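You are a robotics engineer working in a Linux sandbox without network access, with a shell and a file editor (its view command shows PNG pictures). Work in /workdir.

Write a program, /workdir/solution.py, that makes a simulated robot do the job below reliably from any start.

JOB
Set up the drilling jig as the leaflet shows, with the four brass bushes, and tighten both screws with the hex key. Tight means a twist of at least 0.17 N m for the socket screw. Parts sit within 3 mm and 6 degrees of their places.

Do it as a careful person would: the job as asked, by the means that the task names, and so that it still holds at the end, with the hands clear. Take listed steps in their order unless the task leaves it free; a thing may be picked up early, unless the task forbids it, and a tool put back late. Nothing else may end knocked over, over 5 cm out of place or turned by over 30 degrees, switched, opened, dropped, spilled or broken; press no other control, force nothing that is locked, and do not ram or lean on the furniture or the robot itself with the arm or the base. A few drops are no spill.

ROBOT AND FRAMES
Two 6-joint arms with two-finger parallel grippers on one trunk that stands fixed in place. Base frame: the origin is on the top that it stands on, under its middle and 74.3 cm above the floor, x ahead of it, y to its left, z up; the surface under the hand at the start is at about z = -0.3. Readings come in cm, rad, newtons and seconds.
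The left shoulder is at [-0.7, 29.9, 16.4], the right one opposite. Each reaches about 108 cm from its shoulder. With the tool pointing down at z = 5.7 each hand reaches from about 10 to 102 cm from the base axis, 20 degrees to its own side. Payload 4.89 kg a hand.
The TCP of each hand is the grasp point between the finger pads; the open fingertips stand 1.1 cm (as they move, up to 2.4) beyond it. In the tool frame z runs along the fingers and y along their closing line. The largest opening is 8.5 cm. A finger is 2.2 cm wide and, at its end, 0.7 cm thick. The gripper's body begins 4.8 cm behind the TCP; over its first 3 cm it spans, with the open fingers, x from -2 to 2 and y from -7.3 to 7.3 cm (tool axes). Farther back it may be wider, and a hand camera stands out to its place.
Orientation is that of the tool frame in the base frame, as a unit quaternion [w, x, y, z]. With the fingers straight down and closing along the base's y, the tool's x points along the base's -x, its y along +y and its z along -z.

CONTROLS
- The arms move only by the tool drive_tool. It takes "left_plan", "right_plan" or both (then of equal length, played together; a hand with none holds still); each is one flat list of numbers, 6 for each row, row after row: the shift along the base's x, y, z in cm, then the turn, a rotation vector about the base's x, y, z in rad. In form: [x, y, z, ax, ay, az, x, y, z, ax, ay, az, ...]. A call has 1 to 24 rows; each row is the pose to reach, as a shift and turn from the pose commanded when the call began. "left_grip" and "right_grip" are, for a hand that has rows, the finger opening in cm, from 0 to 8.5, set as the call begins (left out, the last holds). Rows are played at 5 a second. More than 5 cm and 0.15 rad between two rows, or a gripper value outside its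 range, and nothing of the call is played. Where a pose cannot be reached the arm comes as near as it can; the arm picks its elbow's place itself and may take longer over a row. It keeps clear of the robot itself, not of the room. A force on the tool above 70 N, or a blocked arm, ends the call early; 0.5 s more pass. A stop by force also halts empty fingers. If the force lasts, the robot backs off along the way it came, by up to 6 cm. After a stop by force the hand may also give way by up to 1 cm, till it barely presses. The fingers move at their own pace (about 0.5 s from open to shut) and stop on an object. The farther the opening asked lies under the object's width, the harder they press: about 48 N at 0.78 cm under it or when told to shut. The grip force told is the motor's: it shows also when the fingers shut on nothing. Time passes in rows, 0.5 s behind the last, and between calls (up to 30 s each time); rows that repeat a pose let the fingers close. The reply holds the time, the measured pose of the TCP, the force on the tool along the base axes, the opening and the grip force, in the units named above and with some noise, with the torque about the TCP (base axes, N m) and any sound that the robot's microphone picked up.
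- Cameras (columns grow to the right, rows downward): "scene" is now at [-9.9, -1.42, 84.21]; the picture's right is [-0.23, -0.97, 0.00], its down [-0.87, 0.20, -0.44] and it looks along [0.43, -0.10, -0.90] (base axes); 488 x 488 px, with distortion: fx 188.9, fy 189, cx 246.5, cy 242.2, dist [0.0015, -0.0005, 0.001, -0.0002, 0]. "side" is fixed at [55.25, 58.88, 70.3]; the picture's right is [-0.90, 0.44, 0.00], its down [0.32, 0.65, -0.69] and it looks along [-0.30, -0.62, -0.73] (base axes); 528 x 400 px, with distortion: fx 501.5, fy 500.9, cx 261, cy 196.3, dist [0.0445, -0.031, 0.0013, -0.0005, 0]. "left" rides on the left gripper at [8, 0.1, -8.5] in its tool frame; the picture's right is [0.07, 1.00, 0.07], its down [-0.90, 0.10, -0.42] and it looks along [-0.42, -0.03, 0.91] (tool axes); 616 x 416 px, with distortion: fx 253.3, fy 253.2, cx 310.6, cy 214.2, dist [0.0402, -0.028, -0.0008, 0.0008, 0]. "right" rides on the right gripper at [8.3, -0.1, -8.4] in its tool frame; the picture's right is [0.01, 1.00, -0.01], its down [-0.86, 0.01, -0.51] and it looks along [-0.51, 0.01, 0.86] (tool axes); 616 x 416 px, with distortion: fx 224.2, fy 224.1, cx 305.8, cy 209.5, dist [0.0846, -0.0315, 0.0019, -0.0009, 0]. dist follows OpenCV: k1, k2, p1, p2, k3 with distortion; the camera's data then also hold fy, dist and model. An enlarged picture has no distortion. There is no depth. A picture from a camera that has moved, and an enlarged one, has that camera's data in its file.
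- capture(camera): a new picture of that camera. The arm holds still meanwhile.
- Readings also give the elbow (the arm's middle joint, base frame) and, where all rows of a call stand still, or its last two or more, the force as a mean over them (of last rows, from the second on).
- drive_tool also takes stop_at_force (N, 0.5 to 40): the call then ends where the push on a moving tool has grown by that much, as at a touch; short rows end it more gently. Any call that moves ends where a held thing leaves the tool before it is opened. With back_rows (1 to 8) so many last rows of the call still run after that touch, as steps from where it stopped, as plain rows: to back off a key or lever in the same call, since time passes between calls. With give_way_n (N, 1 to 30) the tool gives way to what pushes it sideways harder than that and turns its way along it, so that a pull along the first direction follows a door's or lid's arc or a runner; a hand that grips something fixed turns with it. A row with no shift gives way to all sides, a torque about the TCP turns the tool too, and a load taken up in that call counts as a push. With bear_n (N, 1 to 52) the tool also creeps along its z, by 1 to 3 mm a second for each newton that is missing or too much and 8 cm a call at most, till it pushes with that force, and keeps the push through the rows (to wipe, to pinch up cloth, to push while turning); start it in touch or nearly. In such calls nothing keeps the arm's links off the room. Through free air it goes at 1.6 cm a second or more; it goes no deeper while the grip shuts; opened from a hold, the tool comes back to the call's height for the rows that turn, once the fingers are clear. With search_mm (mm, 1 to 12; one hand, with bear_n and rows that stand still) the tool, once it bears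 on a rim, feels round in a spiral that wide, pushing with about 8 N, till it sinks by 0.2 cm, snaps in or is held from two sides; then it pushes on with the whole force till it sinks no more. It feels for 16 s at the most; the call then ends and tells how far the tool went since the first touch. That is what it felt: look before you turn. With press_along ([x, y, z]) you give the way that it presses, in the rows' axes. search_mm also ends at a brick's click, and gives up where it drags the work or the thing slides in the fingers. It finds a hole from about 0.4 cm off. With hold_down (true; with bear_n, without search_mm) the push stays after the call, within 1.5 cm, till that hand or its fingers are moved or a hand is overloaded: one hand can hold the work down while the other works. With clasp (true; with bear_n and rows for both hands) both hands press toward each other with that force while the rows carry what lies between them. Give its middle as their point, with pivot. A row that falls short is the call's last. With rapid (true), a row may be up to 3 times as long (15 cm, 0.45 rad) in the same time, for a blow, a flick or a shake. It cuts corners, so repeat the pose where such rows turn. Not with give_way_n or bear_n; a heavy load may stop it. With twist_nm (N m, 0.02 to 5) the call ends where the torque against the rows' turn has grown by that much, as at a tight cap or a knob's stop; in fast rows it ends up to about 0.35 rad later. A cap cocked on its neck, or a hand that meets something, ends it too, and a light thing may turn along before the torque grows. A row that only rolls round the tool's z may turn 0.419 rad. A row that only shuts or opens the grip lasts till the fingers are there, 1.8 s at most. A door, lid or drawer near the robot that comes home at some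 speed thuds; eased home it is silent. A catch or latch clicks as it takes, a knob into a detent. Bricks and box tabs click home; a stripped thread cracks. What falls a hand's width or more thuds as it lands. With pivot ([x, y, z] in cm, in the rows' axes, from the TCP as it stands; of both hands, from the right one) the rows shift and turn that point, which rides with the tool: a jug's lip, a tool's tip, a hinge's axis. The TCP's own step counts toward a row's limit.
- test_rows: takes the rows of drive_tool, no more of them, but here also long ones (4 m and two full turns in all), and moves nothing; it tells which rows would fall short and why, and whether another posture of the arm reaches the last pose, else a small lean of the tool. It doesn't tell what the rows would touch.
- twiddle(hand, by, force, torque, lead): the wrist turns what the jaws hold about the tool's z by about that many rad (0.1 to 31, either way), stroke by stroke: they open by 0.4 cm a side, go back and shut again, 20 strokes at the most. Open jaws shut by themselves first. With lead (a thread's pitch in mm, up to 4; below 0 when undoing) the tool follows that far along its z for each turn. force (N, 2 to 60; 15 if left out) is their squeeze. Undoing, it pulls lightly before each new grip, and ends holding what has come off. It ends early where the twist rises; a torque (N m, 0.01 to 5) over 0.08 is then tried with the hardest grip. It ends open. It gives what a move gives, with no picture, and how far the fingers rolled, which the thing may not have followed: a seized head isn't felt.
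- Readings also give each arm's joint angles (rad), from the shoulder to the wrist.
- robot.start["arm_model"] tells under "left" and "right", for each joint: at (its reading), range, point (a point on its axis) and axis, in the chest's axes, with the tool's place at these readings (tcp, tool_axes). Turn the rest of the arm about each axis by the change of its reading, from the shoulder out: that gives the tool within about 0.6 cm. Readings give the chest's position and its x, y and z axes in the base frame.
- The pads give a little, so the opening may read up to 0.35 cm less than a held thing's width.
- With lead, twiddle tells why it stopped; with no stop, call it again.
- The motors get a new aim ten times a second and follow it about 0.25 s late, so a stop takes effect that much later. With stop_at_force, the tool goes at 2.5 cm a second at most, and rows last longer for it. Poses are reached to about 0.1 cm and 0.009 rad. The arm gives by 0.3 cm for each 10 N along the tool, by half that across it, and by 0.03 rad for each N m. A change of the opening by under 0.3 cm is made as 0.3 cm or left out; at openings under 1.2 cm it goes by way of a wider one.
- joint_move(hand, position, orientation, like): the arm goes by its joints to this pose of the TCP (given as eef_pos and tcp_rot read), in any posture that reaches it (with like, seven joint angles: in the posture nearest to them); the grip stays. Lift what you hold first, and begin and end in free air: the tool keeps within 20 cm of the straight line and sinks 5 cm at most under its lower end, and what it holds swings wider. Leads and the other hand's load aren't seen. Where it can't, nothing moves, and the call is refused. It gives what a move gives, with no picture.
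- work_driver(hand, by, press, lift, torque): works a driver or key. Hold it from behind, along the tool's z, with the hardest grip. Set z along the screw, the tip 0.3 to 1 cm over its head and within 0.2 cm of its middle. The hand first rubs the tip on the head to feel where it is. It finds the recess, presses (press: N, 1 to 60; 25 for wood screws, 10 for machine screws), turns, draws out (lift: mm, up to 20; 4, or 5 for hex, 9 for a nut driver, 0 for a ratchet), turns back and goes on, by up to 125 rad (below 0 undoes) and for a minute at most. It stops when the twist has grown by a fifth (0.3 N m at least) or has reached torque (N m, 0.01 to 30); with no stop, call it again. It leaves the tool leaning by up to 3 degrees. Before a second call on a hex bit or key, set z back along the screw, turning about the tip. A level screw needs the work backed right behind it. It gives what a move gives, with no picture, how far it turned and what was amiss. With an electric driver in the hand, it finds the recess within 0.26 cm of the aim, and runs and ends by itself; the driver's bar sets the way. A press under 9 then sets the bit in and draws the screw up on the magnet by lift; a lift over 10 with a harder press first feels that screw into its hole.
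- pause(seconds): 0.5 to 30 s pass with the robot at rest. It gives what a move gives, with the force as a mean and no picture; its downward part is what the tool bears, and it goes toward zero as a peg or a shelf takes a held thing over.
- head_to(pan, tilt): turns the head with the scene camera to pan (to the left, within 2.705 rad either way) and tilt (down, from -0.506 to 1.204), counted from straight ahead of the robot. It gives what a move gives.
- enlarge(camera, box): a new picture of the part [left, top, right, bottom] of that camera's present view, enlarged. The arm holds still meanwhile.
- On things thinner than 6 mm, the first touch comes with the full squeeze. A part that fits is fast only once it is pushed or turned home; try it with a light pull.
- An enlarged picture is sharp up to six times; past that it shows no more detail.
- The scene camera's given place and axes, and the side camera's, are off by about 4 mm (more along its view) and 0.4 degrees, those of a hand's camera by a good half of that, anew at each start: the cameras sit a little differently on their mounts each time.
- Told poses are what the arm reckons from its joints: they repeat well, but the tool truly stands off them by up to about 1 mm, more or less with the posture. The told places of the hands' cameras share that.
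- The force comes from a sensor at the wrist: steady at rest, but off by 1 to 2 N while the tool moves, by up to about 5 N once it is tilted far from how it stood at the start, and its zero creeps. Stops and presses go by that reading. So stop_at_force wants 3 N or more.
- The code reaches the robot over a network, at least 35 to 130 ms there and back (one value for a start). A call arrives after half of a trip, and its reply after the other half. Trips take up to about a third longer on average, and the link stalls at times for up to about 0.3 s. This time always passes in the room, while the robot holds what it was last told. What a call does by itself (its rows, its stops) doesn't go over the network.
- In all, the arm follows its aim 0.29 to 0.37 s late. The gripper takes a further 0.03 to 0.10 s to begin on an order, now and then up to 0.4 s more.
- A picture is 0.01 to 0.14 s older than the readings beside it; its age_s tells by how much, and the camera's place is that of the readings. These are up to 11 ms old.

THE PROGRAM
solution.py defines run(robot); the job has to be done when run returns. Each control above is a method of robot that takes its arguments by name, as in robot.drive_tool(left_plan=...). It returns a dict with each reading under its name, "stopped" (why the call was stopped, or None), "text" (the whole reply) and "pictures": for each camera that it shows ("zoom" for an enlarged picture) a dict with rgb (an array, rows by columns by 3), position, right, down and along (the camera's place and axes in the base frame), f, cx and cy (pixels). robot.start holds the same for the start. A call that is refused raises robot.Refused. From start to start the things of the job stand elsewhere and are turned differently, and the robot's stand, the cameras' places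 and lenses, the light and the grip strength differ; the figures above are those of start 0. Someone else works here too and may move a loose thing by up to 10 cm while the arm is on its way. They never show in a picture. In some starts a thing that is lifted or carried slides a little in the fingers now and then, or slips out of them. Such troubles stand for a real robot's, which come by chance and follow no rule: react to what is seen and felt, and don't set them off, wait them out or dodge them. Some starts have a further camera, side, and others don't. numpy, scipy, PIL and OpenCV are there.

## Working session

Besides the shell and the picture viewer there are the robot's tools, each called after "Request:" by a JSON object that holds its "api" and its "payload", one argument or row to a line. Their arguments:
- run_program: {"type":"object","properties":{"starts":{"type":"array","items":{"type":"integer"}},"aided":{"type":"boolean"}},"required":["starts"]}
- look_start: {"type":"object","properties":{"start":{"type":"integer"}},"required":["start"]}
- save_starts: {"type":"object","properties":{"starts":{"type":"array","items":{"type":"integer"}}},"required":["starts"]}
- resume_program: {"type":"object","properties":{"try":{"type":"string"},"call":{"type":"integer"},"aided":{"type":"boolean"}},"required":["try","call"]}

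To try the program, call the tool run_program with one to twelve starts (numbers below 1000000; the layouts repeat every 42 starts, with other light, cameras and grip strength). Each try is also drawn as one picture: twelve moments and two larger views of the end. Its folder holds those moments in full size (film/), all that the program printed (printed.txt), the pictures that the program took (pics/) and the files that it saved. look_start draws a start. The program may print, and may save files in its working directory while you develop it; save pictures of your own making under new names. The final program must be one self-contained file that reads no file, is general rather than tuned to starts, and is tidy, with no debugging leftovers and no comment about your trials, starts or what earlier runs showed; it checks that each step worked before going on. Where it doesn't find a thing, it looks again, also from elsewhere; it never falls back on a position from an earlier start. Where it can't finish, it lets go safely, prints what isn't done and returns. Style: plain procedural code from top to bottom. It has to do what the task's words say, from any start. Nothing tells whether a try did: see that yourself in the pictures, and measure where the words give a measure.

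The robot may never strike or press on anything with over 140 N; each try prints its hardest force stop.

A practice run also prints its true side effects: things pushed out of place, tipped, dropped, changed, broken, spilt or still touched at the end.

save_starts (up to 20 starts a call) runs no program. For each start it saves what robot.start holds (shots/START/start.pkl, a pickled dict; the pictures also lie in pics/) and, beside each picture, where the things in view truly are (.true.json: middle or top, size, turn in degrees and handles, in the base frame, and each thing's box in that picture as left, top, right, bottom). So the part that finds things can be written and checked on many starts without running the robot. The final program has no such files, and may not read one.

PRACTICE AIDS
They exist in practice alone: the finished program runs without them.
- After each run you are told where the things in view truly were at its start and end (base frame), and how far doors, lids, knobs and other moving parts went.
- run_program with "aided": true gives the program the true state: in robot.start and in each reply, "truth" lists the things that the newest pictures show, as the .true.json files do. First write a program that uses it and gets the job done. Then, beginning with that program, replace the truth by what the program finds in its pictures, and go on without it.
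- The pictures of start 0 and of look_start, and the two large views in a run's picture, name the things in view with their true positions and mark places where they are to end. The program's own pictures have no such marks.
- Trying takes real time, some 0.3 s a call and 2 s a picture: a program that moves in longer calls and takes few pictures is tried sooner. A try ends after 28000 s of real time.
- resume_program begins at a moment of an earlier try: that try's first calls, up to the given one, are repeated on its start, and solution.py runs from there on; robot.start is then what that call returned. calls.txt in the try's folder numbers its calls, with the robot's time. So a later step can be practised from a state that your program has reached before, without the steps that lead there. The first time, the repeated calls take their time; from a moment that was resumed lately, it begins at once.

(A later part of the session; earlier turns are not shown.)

```bash
cd /workdir && for s in 0 1 3; do echo == $s; grep "^\[[0-9]*\] TROUBLE\|\] install.*->\|work_driver\|tip in\|Error\|Trouble" runs/024_start$s/log.txt | cut -c1-300; done
```

```text
== 0
[76] install  fence seat(jig,[ 33.48 -10.12   2.19]) -> <fence [ 33.53 -10.12   2.29] yaw -93.7 tilt 0.0 m0.81 s1.00>
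[105] install  stop seat(jig,[26.55 -1.75  2.29]) -> <stop [26.57 -1.73  2.25] yaw -93.8 tilt 0.0 m0.95 s1.00>
[134] install  plate seat(jig,[ 32.27 -10.06   3.47]) -> <plate [ 32.36 -10.04   3.49] yaw -93.7 tilt 0.0 m0.98 s1.00>
[188] install  screw seat(plate,[33.7  -7.93  3.29]) -> <screw [33.72 -7.93  3.28] yaw -93.7 tilt 0.0 m0.71 s1.00>
[270] install  screw seat(plate,[ 33.4  -12.15   3.18]) -> <screw [ 33.4  -12.16   3.17] yaw -93.3 tilt 0.0 m0.62 s1.00>
[292] tip in tool [-0.17  0.03 10.55] [0.82 0.24 1.78 2.03 1.56 2.33]
[293]   * work_driver {'hand': 'left', 'by': 40, 'press': 10, 'lift': 5, 'torque': 0.3} t 466.0  {'turned': 2.793} [33.65, -7.81, 15.69] F [-0.2, -0.6, -0.5] M [0.08, -0.02, 0.0] 1.96
[295]   * work_driver {'hand': 'left', 'by': 40, 'press': 10, 'lift': 5, 'torque': 0.3} t 522.5 the twist has grown {'turned': 14.818} [33.71, -7.76, 14.7] F [1.2, -1.8, 1.0] M [0.16, 0.06, -0.35] 1.96
[311] tip in tool [-0.24  0.03 10.55] [0.88 0.33 1.67 2.   1.57 2.44]
[312]   * work_driver {'hand': 'left', 'by': 40, 'press': 10, 'lift': 5, 'torque': 0.3} t 600.2 the bit has found no recess {'turned': 0.0} [33.56, -12.18, 15.54] F [0.4, -1.0, 1.0] M [0.1, 0.05, 0.0] 1.96
[368] install  bush seat(plate,[30.83 -6.9   4.12]) -> <bush [30.84 -6.87  4.09] yaw -93.2 tilt 0.0 m0.77 s0.65>
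[397] install  bush seat(plate,[ 30.51 -12.77   4.12]) -> <bush [ 30.53 -12.71   4.1 ] yaw -93.3 tilt 0.0 m0.78 s0.64>
[430] install  bush seat(plate,[31.01 -4.26  4.08]) -> <bush [30.99 -4.2   4.03] yaw -93.2 tilt 0.0 m0.88 s0.64>
[457] install  bush seat(plate,[ 30.38 -15.42   4.13]) -> <bush [ 30.39 -15.43   4.1 ] yaw -93.1 tilt 0.0 m0.82 s0.65>
== 1
[112] install  fence seat(jig,[35.13  3.11  1.97]) -> <fence [35.18  3.13  1.98] yaw -95.1 tilt 0.0 m0.65 s1.00>
[141] install  stop seat(jig,[28.62 11.43  2.04]) -> <stop [28.67 11.46  2.01] yaw -95.2 tilt 0.0 m0.71 s1.00>
[151] TROUBLE the plate did not come up
[182] install  plate seat(jig,[33.94  3.23  3.2 ]) -> <plate [34.02  3.21  3.15] yaw -95.0 tilt 0.0 m0.77 s1.00>
[238] install  screw seat(plate,[35.31  5.21  2.94]) -> <screw [35.29  5.18  2.91] yaw -94.9 tilt 0.0 m0.77 s1.00>
[276] install  screw seat(plate,[34.92  1.01  2.9 ]) -> <screw [34.92  0.97  2.84] yaw -95.2 tilt 0.0 m0.47 s1.00>
[304] tip in tool [-0.05  0.01 10.24] [ 0.61  0.02  2.06  2.08  1.57 -1.05]
[305]   * work_driver {'hand': 'left', 'by': 40, 'press': 10, 'lift': 5, 'torque': 0.3} t 476.9 the bit has found no recess {'turned': 0.0} [35.73, 5.34, 14.84] F [-0.3, 0.1, 0.1] M [-0.04, -0.05, 0.02] 1.87
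[319] tip in tool [-0.02  0.04 10.28] [ 0.69  0.1   1.97  2.06  1.57 -0.98]
[320]   * work_driver {'hand': 'left', 'by': 40, 'press': 10, 'lift': 5, 'torque': 0.3} t 551.0 the bit has found no recess {'turned': 1.414} [35.09, 0.98, 14.62] F [-0.6, -0.1, 0.7] M [0.03, 0.01, 0.0] 1.9
[374] install  bush seat(plate,[32.63  6.18  3.72]) -> <bush [32.64  6.1   3.71] yaw -95.4 tilt 0.0 m0.88 s0.71>
[405] install  bush seat(plate,[32.11  0.46  3.73]) -> <bush [32.13  0.59  3.68] yaw -95.2 tilt 0.0 m0.81 s0.69>
[434] install  bush seat(plate,[32.9   8.85  3.72]) -> <bush [32.92  8.77  3.68] yaw -95.4 tilt 0.0 m0.79 s0.68>
[463] install  bush seat(plate,[31.87 -1.98  3.73]) -> <bush [31.94 -1.98  3.7 ] yaw -95.4 tilt 0.0 m0.87 s0.66>
== 3
[84] install  fence seat(jig,[36.83  8.86  2.08]) -> <fence [37.09  8.93  2.29] yaw -86.0 tilt 0.0 m0.81 s1.00>
[113] TROUBLE the stop is not seen in its place
[144] install  stop seat(jig,[28.07 17.07  2.19]) -> <stop [28.27 17.03  2.14] yaw -86.7 tilt 0.0 m0.97 s0.86>
[205] install  plate seat(jig,[35.66  8.96  3.7 ]) -> <plate [35.74  8.93  3.69] yaw -86.5 tilt 0.0 m0.87 s1.00>
[269] install  screw seat(plate,[36.76 11.47  3.41]) -> <screw [36.86 11.44  3.33] yaw -86.6 tilt 0.0 m0.86 s1.00>
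[325] install  screw seat(plate,[37.27  6.64  3.44]) -> <screw [37.19  6.64  3.37] yaw -86.4 tilt 0.0 m0.77 s1.00>
[347] tip in tool [-0.82  0.06 11.63] [0.82 0.32 1.65 2.   1.54 2.33]
[348]   * work_driver {'hand': 'right', 'by': 40, 'press': 10, 'lift': 5, 'torque': 0.3} t 550.7 the bit has found no recess {'turned': 0.0} [36.71, 11.2, 16.8] F [0.5, -0.1, 1.3] M [0.04, 0.03, 0.01] 2.11
[362] tip in tool [-1.37  0.02 11.55] [0.74 0.22 1.79 2.07 1.5  2.25]
[363]   * work_driver {'hand': 'right', 'by': 40, 'press': 10, 'lift': 5, 'torque': 0.3} t 621.9  {'turned': 1.065} [37.18, 5.97, 17.44] F [-0.2, -0.6, -0.6] M [0.1, 0.03, -0.04] 2.11
[365]   * work_driver {'hand': 'right', 'by': 40, 'press': 10, 'lift': 5, 'torque': 0.3} t 648.1 the bit has found no recess {'turned': 4.747} [38.26, 6.24, 16.21] F [0.4, -0.5, -0.1] M [0.05, 0.07, 0.0] 2.11
    raise Trouble(f"the {support.kind} is not where it was seen")
<run_path>.Trouble: the holder is not where it was seen
```

```bash
cd /workdir && sed -n '/^\[405\] install/,$p' runs/024_start1/log.txt | grep -v "colour\|find " | cut -c1-260 | head -32; ls runs/024_start1/v4* | sed 's/.*v//;s/.pkl//' | tr '\n' ' '
```

```text
[405] install  bush seat(plate,[32.11  0.46  3.73]) -> <bush [32.13  0.59  3.68] yaw -95.2 tilt 0.0 m0.81 s0.69>
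[405]   grasp <bush [ 17.24 -21.44   3.32] yaw -51.5 tilt 0.0 m0.79 s0.68> plan(left 0.41 0.84 zin[ 0.  0. -1.])
[410]     inspect <bush [ 17.23 -21.45   3.31] yaw -51.5 tilt 0.0 m0.75 s0.74>
[416] measure_grip  left -> <bush [ 17.44 -21.4    8.15] yaw -51.5 tilt 2.6 m0.63 s0.66>
[416] pick  <bush [ 17.44 -21.4    8.15] yaw -51.5 tilt 2.6 m0.79 s0.68> [seat(plate,[32.87  8.69  3.73])] -> left
[419] measure_grip  left -> <bush [32.81  8.71  8.81] yaw 9.9 tilt 0.1 m0.68 s0.70>
[422] measure_grip  left  -> <bush [32.81  8.7   6.32] yaw 9.7 tilt 0.3 m0.65 s0.68>
[422]    off [ 0.09  0.15 -2.59  0.23 -0.11 -0.  ] <plate [34.02  3.29  3.1 ] yaw -95.4 tilt 0.0 m0.92 s0.12>
[425] measure_grip  left  -> <bush [32.9   8.83  5.2 ] yaw 9.7 tilt 0.4 m0.67 s0.65>
[425]    off [ 0.    0.02 -1.48  0.36 -0.2  -0.  ] <plate [34.02  3.3   3.09] yaw -95.4 tilt 0.0 m0.94 s0.10>
[428]   * drive_tool {'stop_at_force': 6} t 683.6 stopped in row 7 (left hand): touch {} [32.88, 8.71, 7.36] F [0.6, -0.2, 0.4] M [0.01, 0.08, 0.03] 1.53
[428]    gap 0.641721714108666
[429]   * drive_tool {'bear_n': 12, 'search_mm': 3, 'press_along': [0, 0, -1]} t 688.4 stopped in row 5 (left hand): it sank and bears again, or is held from two sides {'the left tool went since the first touch': [-0.07, 0.18, -1.04]} [32.8, 8.88, 6.3] F [0.2,
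[430]    gap -0.4087872471913765
[430]    gap end -0.4087872471913765
[434]    confirm <bush [32.92  8.77  3.68] yaw -95.4 tilt 0.0 m0.81 s0.76> [ 0.01 -0.08 -0.04  0.    0.    0.  ]
[434] put  left seat(plate,[32.9   8.85  3.72]) -> None
[434] install  bush seat(plate,[32.9   8.85  3.72]) -> <bush [32.92  8.77  3.68] yaw -95.4 tilt 0.0 m0.79 s0.68>
[434]   grasp <bush [ 19.62 -24.5    3.33] yaw -51.5 tilt 0.0 m0.87 s0.66> plan(left 0.41 0.84 zin[ 0.  0. -1.])
[439]     inspect <bush [ 19.62 -24.46   3.3 ] yaw -51.5 tilt 0.0 m0.69 s0.74>
[445] measure_grip  left -> <bush [ 19.61 -24.37   8.71] yaw -51.5 tilt 2.9 m0.70 s0.63>
[445] pick  <bush [ 19.61 -24.37   8.71] yaw -51.5 tilt 2.9 m0.87 s0.66> [seat(plate,[31.89 -1.96  3.72])] -> left
[450] measure_grip  left -> <bush [31.89 -1.89  8.78] yaw 129.6 tilt 0.4 m0.66 s0.64>
[453] measure_grip  left  -> <bush [31.89 -1.95  6.3 ] yaw 129.6 tilt 0.4 m0.74 s0.64>
[453]    off [ 0.01 -0.03 -2.58 -0.21 -0.29  0.  ] <plate [34.02  3.28  3.09] yaw -95.3 tilt 0.0 m0.89 s0.27>
[456] measure_grip  left  -> <bush [31.82 -1.95  5.21] yaw 129.6 tilt 0.0 m0.67 s0.63>
[456]    off [ 0.04 -0.04 -1.48  0.    0.    0.  ] <plate [34.    3.27  3.1 ] yaw -95.4 tilt 0.0 m0.89 s0.25>
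[459]   * drive_tool {'stop_at_force': 6} t 727.6 stopped in row 9 (left hand): touch {} [31.85, -1.9, 6.35] F [-0.1, -0.2, 0.4] M [-0.01, 0.03, 0.03] 1.53
[459]    gap 0.18996963683686507
[459]    gap end 0.18996963683686507
[463]    confirm <bush [31.94 -1.98  3.7 ] yaw -95.4 tilt 0.0 m0.74 s0.76> [ 0.08  0.   -0.03  0.    0.    0.  ]
[463] put  left seat(plate,[31.87 -1.98  3.73]) -> None
405 409 410 416 419 422 425 434 438 439 445 450 453 456 463 
```

```bash
cd /workdir && ls && wc -l src/*.py && cat build.sh && cat src/a_*.py src/b_*.py
```

```text
build.sh
dev.py
ed.py
exp
floor.py
lib.py
mos.py
pics
runs
shots
solution.py
src
start0
survey.py
survey2.py
t.py
t2.py
topmaps.py
  101 src/a_geometry.py
  115 src/b_shapes.py
  171 src/c_vision.py
  175 src/d_arm.py
  146 src/e_finding.py
  102 src/f_moving.py
  208 src/g_looking.py
  157 src/h_grasps.py
  179 src/i_handling.py
   77 src/z_run.py
 1431 total
#!/bin/bash
# usage: build.sh [extra files] ; with no argument builds the final program
cd /workdir; cat src/*.py "$@" > solution.py; python3 -c "import ast;ast.parse(open('solution.py').read())"
"""Sets up the drilling jig: fence, side stop, bush plate, two screws (tightened), four brass bushes.

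Lengths are in cm and angles in rad; poses are 4 x 4 matrices in the base frame. Things are found by
matching the edges of small solid models to the pictures, and the same models keep the arms clear.
"""
import contextlib
import functools
import itertools
from collections import namedtuple
from types import SimpleNamespace

import cv2
import numpy as np
from numpy.linalg import inv, norm
from scipy.sparse.csgraph import dijkstra
from scipy.spatial.transform import Rotation

X, Y, UP = np.eye(3)
HANDS = ("left", "right")


# ---------------------------------------------------------------- poses and solids

def pose(position=(0, 0, 0), turn=(0, 0, 0)):
    T = np.eye(4)
    T[:3, :3] = cv2.Rodrigues(np.array(turn, float))[0]
    T[:3, 3] = position
    return T


def spin(angle):
    return pose(turn=angle * UP)


def raised(T, height):
    return pose(height * UP) @ T


def apply(T, points):
    return np.asarray(points, float) @ T[:3, :3].T + T[:3, 3]


def unit(v):
    return v / np.maximum(norm(v, axis=-1, keepdims=True), 1e-9)


def step_between(A, B):
    """The shift and the rotation vector, in base axes, that take pose A to pose B."""
    return np.r_[B[:3, 3] - A[:3, 3], Rotation.from_matrix(B[:3, :3] @ A[:3, :3].T).as_rotvec()]


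def stepped(A, step):
    B = pose(turn=step[3:]) @ A
    B[:3, 3] = A[:3, 3] + step[:3]
    return B


# A box, or a cylinder along its z, grown on all sides by pad.
Solid = namedtuple("Solid", "T half round pad")


def box(centre, size, turn=(0, 0, 0)):
    return Solid(pose(centre, turn), np.array(size) / 2, False, 0.0)


def peg(x, y, low, high, width):
    return Solid(pose((x, y, (low + high) / 2)), np.array([width, width, high - low]) / 2, True, 0.0)


def capsule(a, b, radius):
    a, b = np.array(a, float), np.array(b, float)
    along = unit(b - a)
    T = pose((a + b) / 2, unit(np.cross(UP, along)) * np.arccos(np.clip(along[2], -1, 1)))
    return Solid(T, norm(b - a) / 2 * UP, True, radius)


def distance(solid, points):
    p = np.abs((points - solid.T[:3, 3]) @ solid.T[:3, :3])
    x, y, z = p[..., 0], p[..., 1], p[..., 2] - solid.half[2]
    x, y = (np.hypot(x, y) - solid.half[0], -99.0) if solid.round else (x - solid.half[0], y - solid.half[1])
    outside = np.sqrt(np.maximum(x, 0) ** 2 + np.maximum(y, 0) ** 2 + np.maximum(z, 0) ** 2)
    return outside + np.minimum(np.maximum(np.maximum(x, y), z), 0) - solid.pad


def hidden(points, eye, solids, grow=0.0):
    """Tells for each point whether a solid stands between it and the eye."""
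    out = np.zeros(len(points), bool)
    for solid in solids:
        half = solid.half + solid.pad * np.array([1, 1, 0.6]) + grow
        e = (eye - solid.T[:3, 3]) @ solid.T[:3, :3]
        d = (points - eye) @ solid.T[:3, :3] + 1e-9
        first, second = (-half - e) / d, (half - e) / d
        enter, leave = np.minimum(first, second).max(1), np.maximum(first, second).min(1)
        if solid.round:
            a, b = (d[:, :2] ** 2).sum(1), d[:, :2] @ e[:2]
            root = np.sqrt(np.maximum(b * b - a * (e[:2] @ e[:2] - half[0] ** 2), 0))
            enter, leave = np.maximum(enter, (-b - root) / a), np.minimum(leave, (root - b) / a)
        out |= np.maximum(enter, 0) < np.minimum(leave, 1)
    return out


# ---------------------------------------------------------------- the things, at their nominal size

# holes: (x, y, z, width) of each rim. turns: how often the look repeats in one turn about the thing's z.
# step: the grain of a search for it. bulk: further solids that are in the way but are not looked for.
Shape = namedtuple("Shape", "solids holes turns step bulk", defaults=[[]])

# Where a thing belongs: its place in the frame of the support, and how far it slides down to get there.
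Seat = namedtuple("Seat", "support place depth")

PIN_X, SCREW_X, PIN_Y, JIG_TOP = 6.6, 2.2, 4.22, 0.9
STOP_X, STOP_Y = -8.0, -3.27
PLATE_PIN_Y = 1.2
PLATE_SEATS = [(x, -1.7) for x in (-2.95, 2.95, -5.65, 5.65)]
HOLDER_SEATS = [(x, y) for y in (-5.5, -0.5) for x in (-6, -2, 2, 6)]
KEY_SEAT = (-3.0, 6.0)
ROW = [(-PIN_X, 0.87), (-SCREW_X, 0.91), (SCREW_X, 0.91), (PIN_X, 0.87)]
SHAPES = {
    "jig": Shape([box((0, 0, 0), (22, 13.4, 2 * JIG_TOP))]
                 + [peg(x, PIN_Y, JIG_TOP, JIG_TOP + 3.0, 0.8) for x in (-PIN_X, PIN_X)]
                 + [peg(STOP_X, STOP_Y + y, JIG_TOP, JIG_TOP + 1.4, 0.6) for y in (-1.5, 1.5)],
                 [(x, PIN_Y, JIG_TOP, 0.92) for x in (-SCREW_X, SCREW_X)], 1, 0.4, [box((0, 0, -0.45), (25.6, 2.4, 0.9))]),
    "fence": Shape([box((0, 0, 0), (20, 3.2, 1.4))], [(x, 0, z, d) for x, d in ROW for z in (-0.7, 0.7)], 2, 0.3),
    "stop": Shape([box((0, 0, 0), (2.2, 5.6, 1.6))], [(0, y, z, 0.73) for y in (-1.5, 1.5) for z in (-0.8, 0.8)], 2, 0.25),
    "plate": Shape([box((0, 0, 0), (15.6, 5.6, 1.2))],
                   [(x, PLATE_PIN_Y, 0.6, d) for x, d in ROW] + [(x, y, 0.6, 1.08) for x, y in PLATE_SEATS], 1, 0.3),
    "screw": Shape([peg(0, 0, 1.3, 2.1, 1.3), peg(0, 0, -1.95, 1.3, 0.78)], [(0, 0, -2.1, 0.52), (0, 0, 2.1, 0.72)], 1, 0.15),
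    "bush": Shape([peg(0, 0, -0.05, 1.15, 1.6), peg(0, 0, -1.15, -0.05, 1.0)], [(0, 0, z, 0.5) for z in (-1.15, 1.15)], 1, 0.15),
    "key": Shape([box((0, 0, 4.6), (7.1, 1.9, 1.9)), peg(0, 0, -5.6, 3.6, 0.64)], [], 2, 0.25),
    "holder": Shape([box((0, 0, 0), (16, 16, 4))], [(x, y, 2, 1.0) for x, y in HOLDER_SEATS] + [(*KEY_SEAT, 2, 0.87)], 1, 0.4),
    "leaflet": Shape([box((0, -2.8, 12.6), (40, 0.1, 28.3), (-0.47, 0, 0))], [], 1, 0.8,
                     [box((0, -2.8, 12.6), (41.6, 1.2, 30), (-0.47, 0, 0)), box((0, 6, 9), (41.6, 7, 18)), box((0, 0, 0), (41, 19, 0.2))]),
}
SHAPES["other bush"] = SHAPES["bush"]

# For a kind of thing and a kind of support: the places, and their depth.
SEATS = {
    ("fence", "jig"): ([(0, PIN_Y, JIG_TOP + 0.7)], 3.0),
    ("stop", "jig"): ([(STOP_X, STOP_Y, JIG_TOP + 0.8)], 1.4),
    ("plate", "jig"): ([(0, PIN_Y - PLATE_PIN_Y, JIG_TOP + 2.0)], 1.6),
    ("screw", "plate"): ([(x, PLATE_PIN_Y, -0.3) for x in (-SCREW_X, SCREW_X)], 3.0),
    ("bush", "plate"): ([(x, y, 0.65) for x, y in PLATE_SEATS], 1.1),
    ("bush", "holder"): ([(x, y, 2.05) for x, y in HOLDER_SEATS], 1.1),
    ("key", "holder"): ([(*KEY_SEAT, 4.0)], 3.6),
    ("key", "screw"): ([(0, 0, 7.4)], 0.4),
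}


def new_thing(kind, T, scale):
    return SimpleNamespace(identity=object(), kind=kind, T=T, scale=scale, seat=None)


def solids_of(thing):
    out = []
    for solid in SHAPES[thing.kind].solids + SHAPES[thing.kind].bulk:
        T = solid.T.copy()
        T[:3, 3] *= thing.scale
        out.append(solid._replace(T=thing.T @ T, half=solid.half * thing.scale))
    return out


def solids_around(world, *spare):
    return [solid for thing in world.things if thing not in spare for solid in solids_of(thing)]


def seats_on(support, kind):
    places, depth = SEATS.get((kind, support.kind), ([], 0))
    return [Seat(support, place, depth) for place in places]


def occupant(world, seat):
    return next((thing for thing in world.things if thing.seat == seat), None)


def seat_pose(seat):
    return seat.support.T @ pose(seat.support.scale * np.array(seat.place))


def outline(thing, eye, spacing):
    """Points and directions, in the thing's own frame at nominal size, along the edges that the eye sees."""
    shape = SHAPES[thing.kind]
    eye = apply(inv(thing.T), eye) / thing.scale
    points, directions = [], []

    def edge(a, b):
        count = int(np.clip(norm(b - a) / spacing, 2, 40))
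        points.append(np.linspace(a, b, count + 2)[1:-1])
        directions.append(np.tile(unit(b - a), (count, 1)))

    def rim(centre, radius):
        a = np.linspace(0, 2 * np.pi, int(np.clip(2 * np.pi * radius / spacing, 12, 32)), endpoint=False)
        ring = np.c_[np.cos(a), np.sin(a), 0 * a]
        points.append(centre + radius * ring)
        directions.append(np.cross(UP, ring))

    for solid in shape.solids:
        centre, half = solid.T[:3, 3], solid.half
        if solid.round:
            rim(centre - half * UP, half[0])
            rim(centre + half * UP, half[0])
            to_eye = (eye - centre) * [1, 1, 0]
            sine = min(half[0] / max(norm(to_eye), 1e-6), 1)
            for side in (-1, 1):
                out = half[0] * (sine * unit(to_eye) + side * np.sqrt(1 - sine ** 2) * np.cross(UP, unit(to_eye)))
                edge(centre + out - half * UP, centre + out + half * UP)
        else:
            for axis, a, b in itertools.product(range(3), (-1, 1), (-1, 1)):
                edge(*apply(solid.T, np.roll([[-1, a, b], [1, a, b]], axis, 1) * half))
    for *centre, width in shape.holes:
        rim(np.array(centre), width / 2)
    points, directions = np.vstack(points), np.vstack(directions)
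    keep = ~hidden(points, eye, shape.solids, -0.004)
    keep &= norm(np.cross(directions, unit(points - eye)), axis=1) > 0.3
    return points[keep], directions[keep]
```

```bash
cd /workdir && cat src/c_*.py src/d_*.py
```

```text
# ---------------------------------------------------------------- pictures

def camera_pose(picture):
    T = pose(picture["position"])
    T[:3, :3] = Rotation.from_matrix(np.c_[picture["right"], picture["down"], picture["along"]]).as_matrix()
    return T


def new_view(picture, correction=np.eye(4), screens=()):
    """A picture with its camera's pose, its colour gradients and the parts of the robot that may hide things."""
    T = camera_pose(picture) @ correction
    tone = cv2.GaussianBlur(np.log(picture["rgb"].astype("f4") + 40), (0, 0), 0.9)
    slopes = [cv2.Sobel(tone, -1, *order, scale=1 / 8) for order in ((1, 0), (0, 1))]
    grain = float(np.median(norm(slopes[0], axis=2)))
    return SimpleNamespace(lens=picture, rgb=picture["rgb"], tone=tone, slopes=slopes, faint=0.004 + 2 * grain,
                           T=T, eye=T[:3, 3], screens=list(screens))


def project(lens, T, points):
    p = (np.asarray(points, float) - T[:3, 3]) @ T[:3, :3]
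    depth = np.maximum(p[..., 2], 1e-3)
    x, y = p[..., 0] / depth, p[..., 1] / depth
    k1, k2, p1, p2, _ = lens.get("dist", np.zeros(5))
    r = np.minimum(x * x + y * y, 3)
    gain = 1 + k1 * r + k2 * r * r
    u = lens["cx"] + lens["f"] * (x * gain + 2 * p1 * x * y + p2 * (r + 2 * x * x))
    v = lens["cy"] + lens.get("fy", lens["f"]) * (y * gain + p1 * (r + 2 * y * y) + 2 * p2 * x * y)
    return np.clip(np.stack([u, v], -1), -1e4, 1e4)


def sample(image, pixels):
    flat = pixels.reshape(-1, pixels.shape[-2], 2).astype("f4")
    return cv2.remap(image, flat, None, cv2.INTER_LINEAR, borderMode=cv2.BORDER_REPLICATE).reshape(pixels.shape[:-1] + image.shape[2:])


def in_frame(lens, pixels):
    return np.all((pixels > 3) & (pixels < np.array(lens["rgb"].shape[1::-1]) - 4), -1)


def in_sight(view, points, screens=(), grow=0.0):
    return in_frame(view.lens, project(view.lens, view.T, points)) & ~hidden(points, view.eye, view.screens + list(screens), grow)


def pixel_size(view, point):
    return max((point - view.eye) @ view.T[:3, 2], 5) / view.lens["f"]


def nearest_edges(view, pixels, normals, reach):
    """For each pixel, how far along its normal the likeliest edge lies, and how clear it is (0 to 1)."""
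    offsets = np.arange(-np.ceil(reach) - 1, np.ceil(reach) + 1.1, 0.5)
    along = pixels[:, None] + offsets[:, None] * normals[:, None]
    gx, gy = (sample(slope, along) for slope in view.slopes)
    nx, ny = normals[:, 0, None, None], normals[:, 1, None, None]
    across, askew = norm(gx * nx + gy * ny, axis=2), norm(gx * ny - gy * nx, axis=2)
    middle, before, after = across[:, 2:-2], across[:, :-4], across[:, 4:]
    peak = (middle >= across[:, 1:-3]) & (middle >= across[:, 3:-1]) & (middle > view.faint) & (middle > 1.3 * askew[:, 2:-2])
    strength = peak * middle / (middle + 2 * view.faint)
    best = np.arange(len(pixels)), np.argmax(strength * np.exp(-0.7 * (offsets[2:-2] / reach) ** 2), 1)
    bend = np.maximum(2 * middle[best] - before[best] - after[best], 1e-6)
    return offsets[2:-2][best[1]] + np.clip((after[best] - before[best]) / (2 * bend), -0.5, 0.5), strength[best]


def fit(thing, views, play, screens=(), frame=None, reach=0.35, size_play=0.0, mount_play=0.0):
    """Moves a model till its edges lie on those of the pictures.

    play: the expected error of the pose, as three shifts and three turns in frame (default: base axes at
    the thing). The result also tells the share of its edges that were found, and, with mount_play, the
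    correction for the camera's mount.
    """
    frame = pose(thing.T[:3, 3]) if frame is None else frame
    local = inv(frame) @ thing.T
    spread = np.r_[play, size_play, mount_play * np.array([0.25, 0.25, 0.4, 0.005, 0.005, 0.005])]
    free = np.flatnonzero(spread)
    x = np.zeros(13)

    def state(x):
        d = x * spread
        return frame @ pose(d[:3], d[3:6]) @ local, thing.scale * (1 + d[6]), pose(d[7:10], d[10:])

    def pixels(x, view, points):
        T, scale, mount = state(x)
        return project(view.lens, view.T @ mount, apply(T, points * scale))

    found = new_thing(thing.kind, thing.T, thing.scale)
    found.match, found.seen, found.mount = 0.0, 0.0, np.eye(4)
    for share in (1, 1, 0.6, 0.35, 0.2, 0.1, 0.1):
        slopes, errors, weights, widths, total = [], [], [], [], 0
        for view in views:
            size = pixel_size(view, found.T[:3, 3])
            points, directions = outline(found, view.eye, max(3 * size, 0.08))
            total += len(points)
            keep = in_sight(view, apply(found.T, points * found.scale), screens)
            if keep.sum() < 8:
                continue
            points, directions = points[keep], directions[keep]
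            at = pixels(x, view, points)
            normals = unit(pixels(x, view, points + 0.01 * directions) - at)[:, ::-1] * [1, -1]
            width = max(share * reach / size, 2.5)
            offsets, strength = nearest_edges(view, at, normals, width)
            slopes.append(np.stack([((pixels(x + 0.01 * np.eye(13)[k], view, points) - at) * normals).sum(1) * 100 for k in free], 1))
            errors.append(offsets)
            weights.append(strength)
            widths.append(np.full(len(at), width))
        if not slopes:
            return found
        J, error, weight, width = np.vstack(slopes), *map(np.concatenate, (errors, weights, widths))
        change = np.zeros(len(free))
        for softness in (1, 0.5, 0.3, 0.3):
            w = weight / (1 + ((error - J @ change) / (softness * width)) ** 2) ** 2 / width
            change = np.linalg.solve(J.T @ (w[:, None] * J) + np.eye(len(free)), J.T @ (w * error) - x[free])
        x[free] += change
        found.T, found.scale, found.mount = state(x)
    found.match = float(np.mean((weight > 0) & (np.abs(error - J @ change) < 1.3)))
    found.seen = len(error) / total
    return found


def grid_over(centre, half, step):
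    xs, ys = (np.arange(c - h, c + h, step) for c, h in zip(centre, half))
    return np.stack(np.meshgrid(xs, ys, 0.0, indexing="ij"), -1)[:, :, 0]


def likely_places(model, view, centre, half, screens, count, yaws):
    """Slides and turns a model that rests at the origin over part of the table; gives the poses that fit best."""
    step = SHAPES[model.kind].step
    points, directions = outline(model, 500 * UP, 2.5 * step)
    points, directions = apply(model.T, points * model.scale), directions @ model.T[:3, :3].T
    border = int(norm(points[:, :2], axis=1).max() / step) + 2
    grid = grid_over(centre, np.add(half, border * step), step)
    blur = max(0.4 * step / pixel_size(view, centre), 0.3)
    gx, gy = (cv2.GaussianBlur(slope, (0, 0), blur) * np.hypot(1, blur) for slope in view.slopes)
    field = np.dstack([(gy * gy - gx * gx).sum(2), -2 * (gx * gy).sum(2)]).astype("f4")

    @functools.cache
    def level(height):
        coarse = grid[2::5, 2::5] + height * UP
        visible = in_sight(view, coarse.reshape(-1, 3), screens, 0.3).reshape(coarse.shape[:2])
        pixels = project(view.lens, view.T, grid + height * UP)
        rays = ((pixels - [view.lens["cx"], view.lens["cy"]]) @ [1, 1j] / view.lens["f"]).astype("c8")
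        edges = sample(field, pixels).view("c8")[..., 0] + 1e-9
        size = np.sqrt(np.abs(edges))
        return rays, edges / size ** 2, size / (size + 2 * view.faint), cv2.resize(visible.astype("u1"), grid.shape[1::-1]) > 0

    @functools.cache
    def agreement(height, direction):
        rays, edges, strength, visible = level(height)
        dx, dy, dz = (np.array(direction) @ view.T[:3, :3]).tolist()
        expected = (complex(dx, dy) - dz * rays) ** 2 + 1e-9
        cosine = np.maximum((edges * expected.conj()).real / np.abs(expected), 0)
        found = strength * cosine ** 2
        return np.where(visible, 0.3 * found + 0.7 * cv2.dilate(found, None), 0.15)

    places = []
    rows, columns = np.array(grid.shape[:2]) - 2 * border
    heights = np.round(points[:, 2] / (2 * step)) * 2 * step
    for yaw in yaws:
        score = np.zeros((rows, columns), "f4")
        cells = np.round(apply(spin(yaw), points) / step).astype(int) + border
        for (i, j, _), height, direction in zip(cells, heights, np.round(apply(spin(yaw), directions) * 3.4)):
            score += agreement(height, max(tuple(direction), tuple(-direction)))[i:i + rows, j:j + columns]
        for _ in range(count // 2):
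            _, best, _, (j, i) = cv2.minMaxLoc(score)
            places.append((best, yaw, grid[i + border, j + border]))
            cv2.circle(score, (j, i), 8, 0, -1)
    chosen = []
    for _, yaw, place in sorted(places, key=lambda p: -p[0]):
        if all(norm(place - p) > 8 * step or np.cos(yaw - a) < 0.8 for a, p in chosen) and len(chosen) < count:
            chosen.append((yaw, place))
    return [pose(place, yaw * UP) @ model.T for yaw, place in chosen]


# ---------------------------------------------------------------- the arms

SHOULDER = np.array([6.0, -42.0, 16.4])
MIRROR = {"right": np.array([1, 1, 1]), "left": np.array([1, -1, 1])}
UPPER_ARM, FOREARM, WRIST_OFFSET, WRIST_LINK, TOOL_LENGTH = 42.5, 39.2, 13.4, 10.0, 24.2
JOINT_LOW = np.array([-2.9, -1.55, 0.25, -1.08, 0.35, -2.98])
JOINT_HIGH = np.array([2.9, 1.85, 2.75, 4.68, 2.65, 2.98])
JOINT_LEVERS = np.array([60, 60, 50, 30, 25, 12])
PARKED = np.array([1.57, 0.04, 0.33, 1.9, 2.5, 0.0])
MAST = [peg(0, 0, -2, 8, 9.5), box((-2, 0, 8.5), (17, 5.5, 3)), capsule((0, 0, 10), (-13, 0, 78), 2.2)]
FEET = [peg(6, y, *part) for y in (-42, 42) for part in ((-2, 4, 15.5), (4, 23, 13))]
BASE_PLATES = [box((6, y, -0.5), (20, 20, 1)) for y in (-42, 42)]
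HEAD = capsule((-13, -4, 84), (-13, 4, 84), 9)
BODY_GAP = 3.5
LINK_RADII = np.array([6, 5, 5.5, 3.8, 4, 4, 4, 4])
LINK_BALLS = np.array([3, 10, 3, 12, 4, 4, 3, 3])


def arm_links(hand, q):
    """The tool's poses and the ends of the links, for rows of joint angles."""
    q = np.atleast_2d(q).T[:, :, None]
    out = np.cos(q[0]) * X + np.sin(q[0]) * Y
    side = np.cross(UP, out)
    pitch = q[1] + q[2] - q[3]
    upper, fore, link, normal = (np.sin(a) * out + np.cos(a) * UP for a in (q[1], q[1] + q[2], pitch + np.pi / 2, pitch))
    z = side * np.cos(q[4]) - normal * np.sin(q[4])
    x = -link * np.cos(q[5]) - np.cross(z, link) * np.sin(q[5])
    elbow = SHOULDER + 0.7 * side + UPPER_ARM * upper
    first = elbow + FOREARM * fore
    second = first + (WRIST_OFFSET - 0.7) * side
    wrist = second + WRIST_LINK * link
    ends = [(SHOULDER + 3.8 * side, SHOULDER + 15.8 * side), (SHOULDER + 13.8 * side, SHOULDER + 13.8 * side + 40 * upper),
            (elbow + 2 * side, elbow + 14 * side), (elbow, first), (first - 2 * side, second),
            (second - link, wrist + link), (wrist - 2 * z, wrist + 6 * z), (wrist + 8 * z, wrist + 15 * z)]
    x, z, tcp = (v * MIRROR[hand] for v in (x, z, wrist + TOOL_LENGTH * z))
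    T = np.tile(np.eye(4), (len(tcp), 1, 1))
    T[:, :3] = np.stack([x, np.cross(z, x), z, tcp], 2)
    return T, np.array(ends).transpose(2, 0, 1, 3) * MIRROR[hand]


def joints_for(hand, T):
    """Joint angles for tool poses; not a number where a pose is out of reach."""
    T = np.reshape(T, (-1, 4, 4))
    x, z, tcp = (T[:, :3, k] * MIRROR[hand] for k in (0, 2, 3))
    wrist = tcp - TOOL_LENGTH * z - SHOULDER
    with np.errstate(invalid="ignore"):
        radial = np.sqrt(wrist[:, 0] ** 2 + wrist[:, 1] ** 2 - WRIST_OFFSET ** 2)
        swing = np.arctan2(wrist[:, 1], wrist[:, 0]) - np.arctan2(WRIST_OFFSET, radial)
        out = np.outer(np.cos(swing), X) + np.outer(np.sin(swing), Y)
        pitch = np.arctan2(-(z * out).sum(1), -z[:, 2])
        link = np.cos(pitch)[:, None] * out - np.outer(np.sin(pitch), UP)
        r, h = radial - WRIST_LINK * np.cos(pitch), wrist[:, 2] + WRIST_LINK * np.sin(pitch)
        bend = np.arccos((r * r + h * h - UPPER_ARM ** 2 - FOREARM ** 2) / (2 * UPPER_ARM * FOREARM))
        lean = np.arctan2(r, h) - np.arctan2(FOREARM * np.sin(bend), UPPER_ARM + FOREARM * np.cos(bend))
        q = np.stack([swing, lean, bend, (lean + bend - pitch + 1.3) % (2 * np.pi) - 1.3, np.arccos((z * np.cross(UP, out)).sum(1)),
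                      np.arctan2(-(x * np.cross(z, link)).sum(1), -(x * link).sum(1))], 1)
    q[~(np.all((q > JOINT_LOW) & (q < JOINT_HIGH), 1) & (radial > 8))] = np.nan
    return q


def fingertip(opening):
    """How far the fingertips stand beyond the TCP."""
    return np.sqrt(5.75 ** 2 - (opening / 2 - 0.55) ** 2) - 3.3


def hand_balls(opening):
    """The gripper and its camera as rows of centre and radius in the tool frame."""
    tip, half = fingertip(opening), opening / 2
    finger = [(x, half + 0.72, tip - 0.75 - z, 0.72) for x in (-0.42, 0.42) for z in (0, 0.8, 1.6, 2.4)]
    finger += [(x, half + y, tip - 0.1, 0.1) for x in (-1.02, 1.02) for y in (0.1, 0.7)]
    finger += [(0, half + 1.3, tip - 4.6, 1.6), (0, half / 2 + 2.6, tip - 7, 2.5), (0, half / 4 + 4.6, -8, 2.5)]
    finger = np.array(finger)
    return np.vstack([finger, finger * [1, -1, 1, 1], [(0, 0, -7.5, 3), (5.5, 0, -11.5, 2), (8.7, 0, -9.5, 2.8)]])


def thing_balls(thing):
    balls = []
    for solid in solids_of(thing):
        radius = solid.half[0] if solid.round else solid.half.min()
        spans = [np.linspace(-h, h, int(1.6 + 1.6 * h / radius)) for h in np.maximum(solid.half - radius, 0)]
        balls += [(*apply(solid.T, p), radius) for p in itertools.product(*spans)]
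    return np.array(balls)


def arm_solids(hand, q):
    T, ends = arm_links(hand, q)
    hand = box((2.5, 0, -5), (16, 15, 15))
    return [capsule(a, b, r) for (a, b), r in zip(ends[0], LINK_RADII)] + [hand._replace(T=T[0] @ hand.T)]


def finger_solids(arm):
    tip, half = fingertip(arm.opening), arm.opening / 2
    parts = [part for side in (-1, 1) for part in (box((0, side * (half + 0.75), tip - 2), (2.3, 1.6, 4.1)),
                                                   box((0, side * (half + 1.5), tip - 7), (3.4, 3.6, 6.4)))]
    return [part._replace(T=arm.T @ part.T) for part in parts + [box((0, 0, -9), (4, 15, 8.4))]]


def gaps_to(solids, centres, radii):
    """For rows of balls, the distance of each from the nearest solid (6 at the most)."""
    gaps = np.full(centres.shape[:2], 6.0)
    middle = centres.mean(0)
    spread = norm(centres - middle, axis=2).max(0) + radii + 6
    for solid in solids:
        near = distance(solid, middle) < spread
        if near.any():
            gaps[:, near] = np.minimum(gaps[:, near], distance(solid, centres[:, near]) - radii[near])
    return gaps


def clearance(world, arm, q, balls, spare=(), close_work=False):
    """For each row of joint angles, how far the arm and the balls that ride on its tool keep off everything.

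    The other arm is taken as parked. In close work a small gap at the fingertips counts as a large one.
    """
    result = np.full(len(q), -9.0)
    valid = ~np.isnan(q[:, 0])
    if not valid.any():
        return result
    T, ends = arm_links(arm.hand, q[valid])
    links = np.concatenate([np.linspace(ends[:, k, 0], ends[:, k, 1], n, axis=1) for k, n in enumerate(LINK_BALLS)], 1)
    centres = np.concatenate([links, balls[:, :3] @ T[:, :3, :3].transpose(0, 2, 1) + T[:, None, :3, 3]], 1)
    radii = np.r_[np.repeat(LINK_RADII, LINK_BALLS), balls[:, 3]]
    link = np.repeat(np.arange(9), [*LINK_BALLS, len(balls)])
    outer, large = link >= 3, radii > 1.2
    weight = np.where(close_work & ~large, 6, 1)
    parked = arm_solids(HANDS[arm.hand == "left"], PARKED)
    gaps = [gaps_to(world.room + solids_around(world, arm.held, *spare), centres, radii) * weight,
            (centres[:, :, 2] - radii - world.floor) * weight ** 2,
            3 * (gaps_to(FEET, centres[:, outer], radii[outer]) - BODY_GAP),
            3 * (gaps_to(MAST + [HEAD] + parked, centres, radii) - BODY_GAP)]
    for near, far, gap in ((link <= 1, large & (link >= 5), 4), (link == 3, large & (link >= 7), 2.5)):
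        apart = norm(centres[:, near, None] - centres[:, None, far], axis=3) - radii[near, None] - radii[far]
        gaps.append(3 * (apart.min(1) - gap))
    result[valid] = np.hstack(gaps).min(1)
    return result


def route(world, arm, goal, balls):
    """Joint waypoints from where the arm is to the goal, clear of everything; None if there are none."""
    ends = np.array([arm.q, goal])
    poses = arm_links(arm.hand, ends)[0]
    needed = np.minimum(clearance(world, arm, ends, balls) - 0.2, 2.5)

    def is_clear(a, b):
        q = np.linspace(a, b, int(norm((b - a) * JOINT_LEVERS) / 1.5) + 2)
        from_ends = norm((q[:, None] - ends) * JOINT_LEVERS, axis=2)
        same_posture = np.abs(joints_for(arm.hand, arm_links(arm.hand, q[1:])[0]) - q[1:]).max() < 0.01
        return same_posture and np.all(clearance(world, arm, q, balls) > np.minimum((needed + 0.05 * from_ends).min(1), 2.5))

    if is_clear(*ends):
        return ends
    above = joints_for(arm.hand, [raised(T, h) for T in poses for h in (6, 14, 26, 40)])
    share = world.random.random((400, 1))
    between = np.nanmean([ends[0], above[3]], 0) * share + np.nanmean([goal, above[7]], 0) * (1 - share)
    extra = np.vstack([above, np.clip(between + world.random.normal(0, 0.4, (400, 6)), JOINT_LOW + 0.05, JOINT_HIGH - 0.05)])
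    nodes = np.vstack([ends, extra[clearance(world, arm, extra, balls) > min(needed.min() + 1, 2.5)][:80]])
    cost = norm((nodes[:, None] - nodes) * JOINT_LEVERS, axis=2) ** 1.2 + 40
    checked = set()
    for _ in range(400):
        length, following = dijkstra(cost, indices=1, return_predecessors=True)
        if np.isinf(length[0]):
            break
        path = [0]
        while path[-1] != 1:
            a, b = path[-1], following[path[-1]]
            if (a, b) not in checked and not is_clear(nodes[a], nodes[b]):
                cost[a, b] = cost[b, a] = np.inf
                break
            checked.add((a, b))
            path.append(b)
        else:
            return nodes[path]
    return None
```

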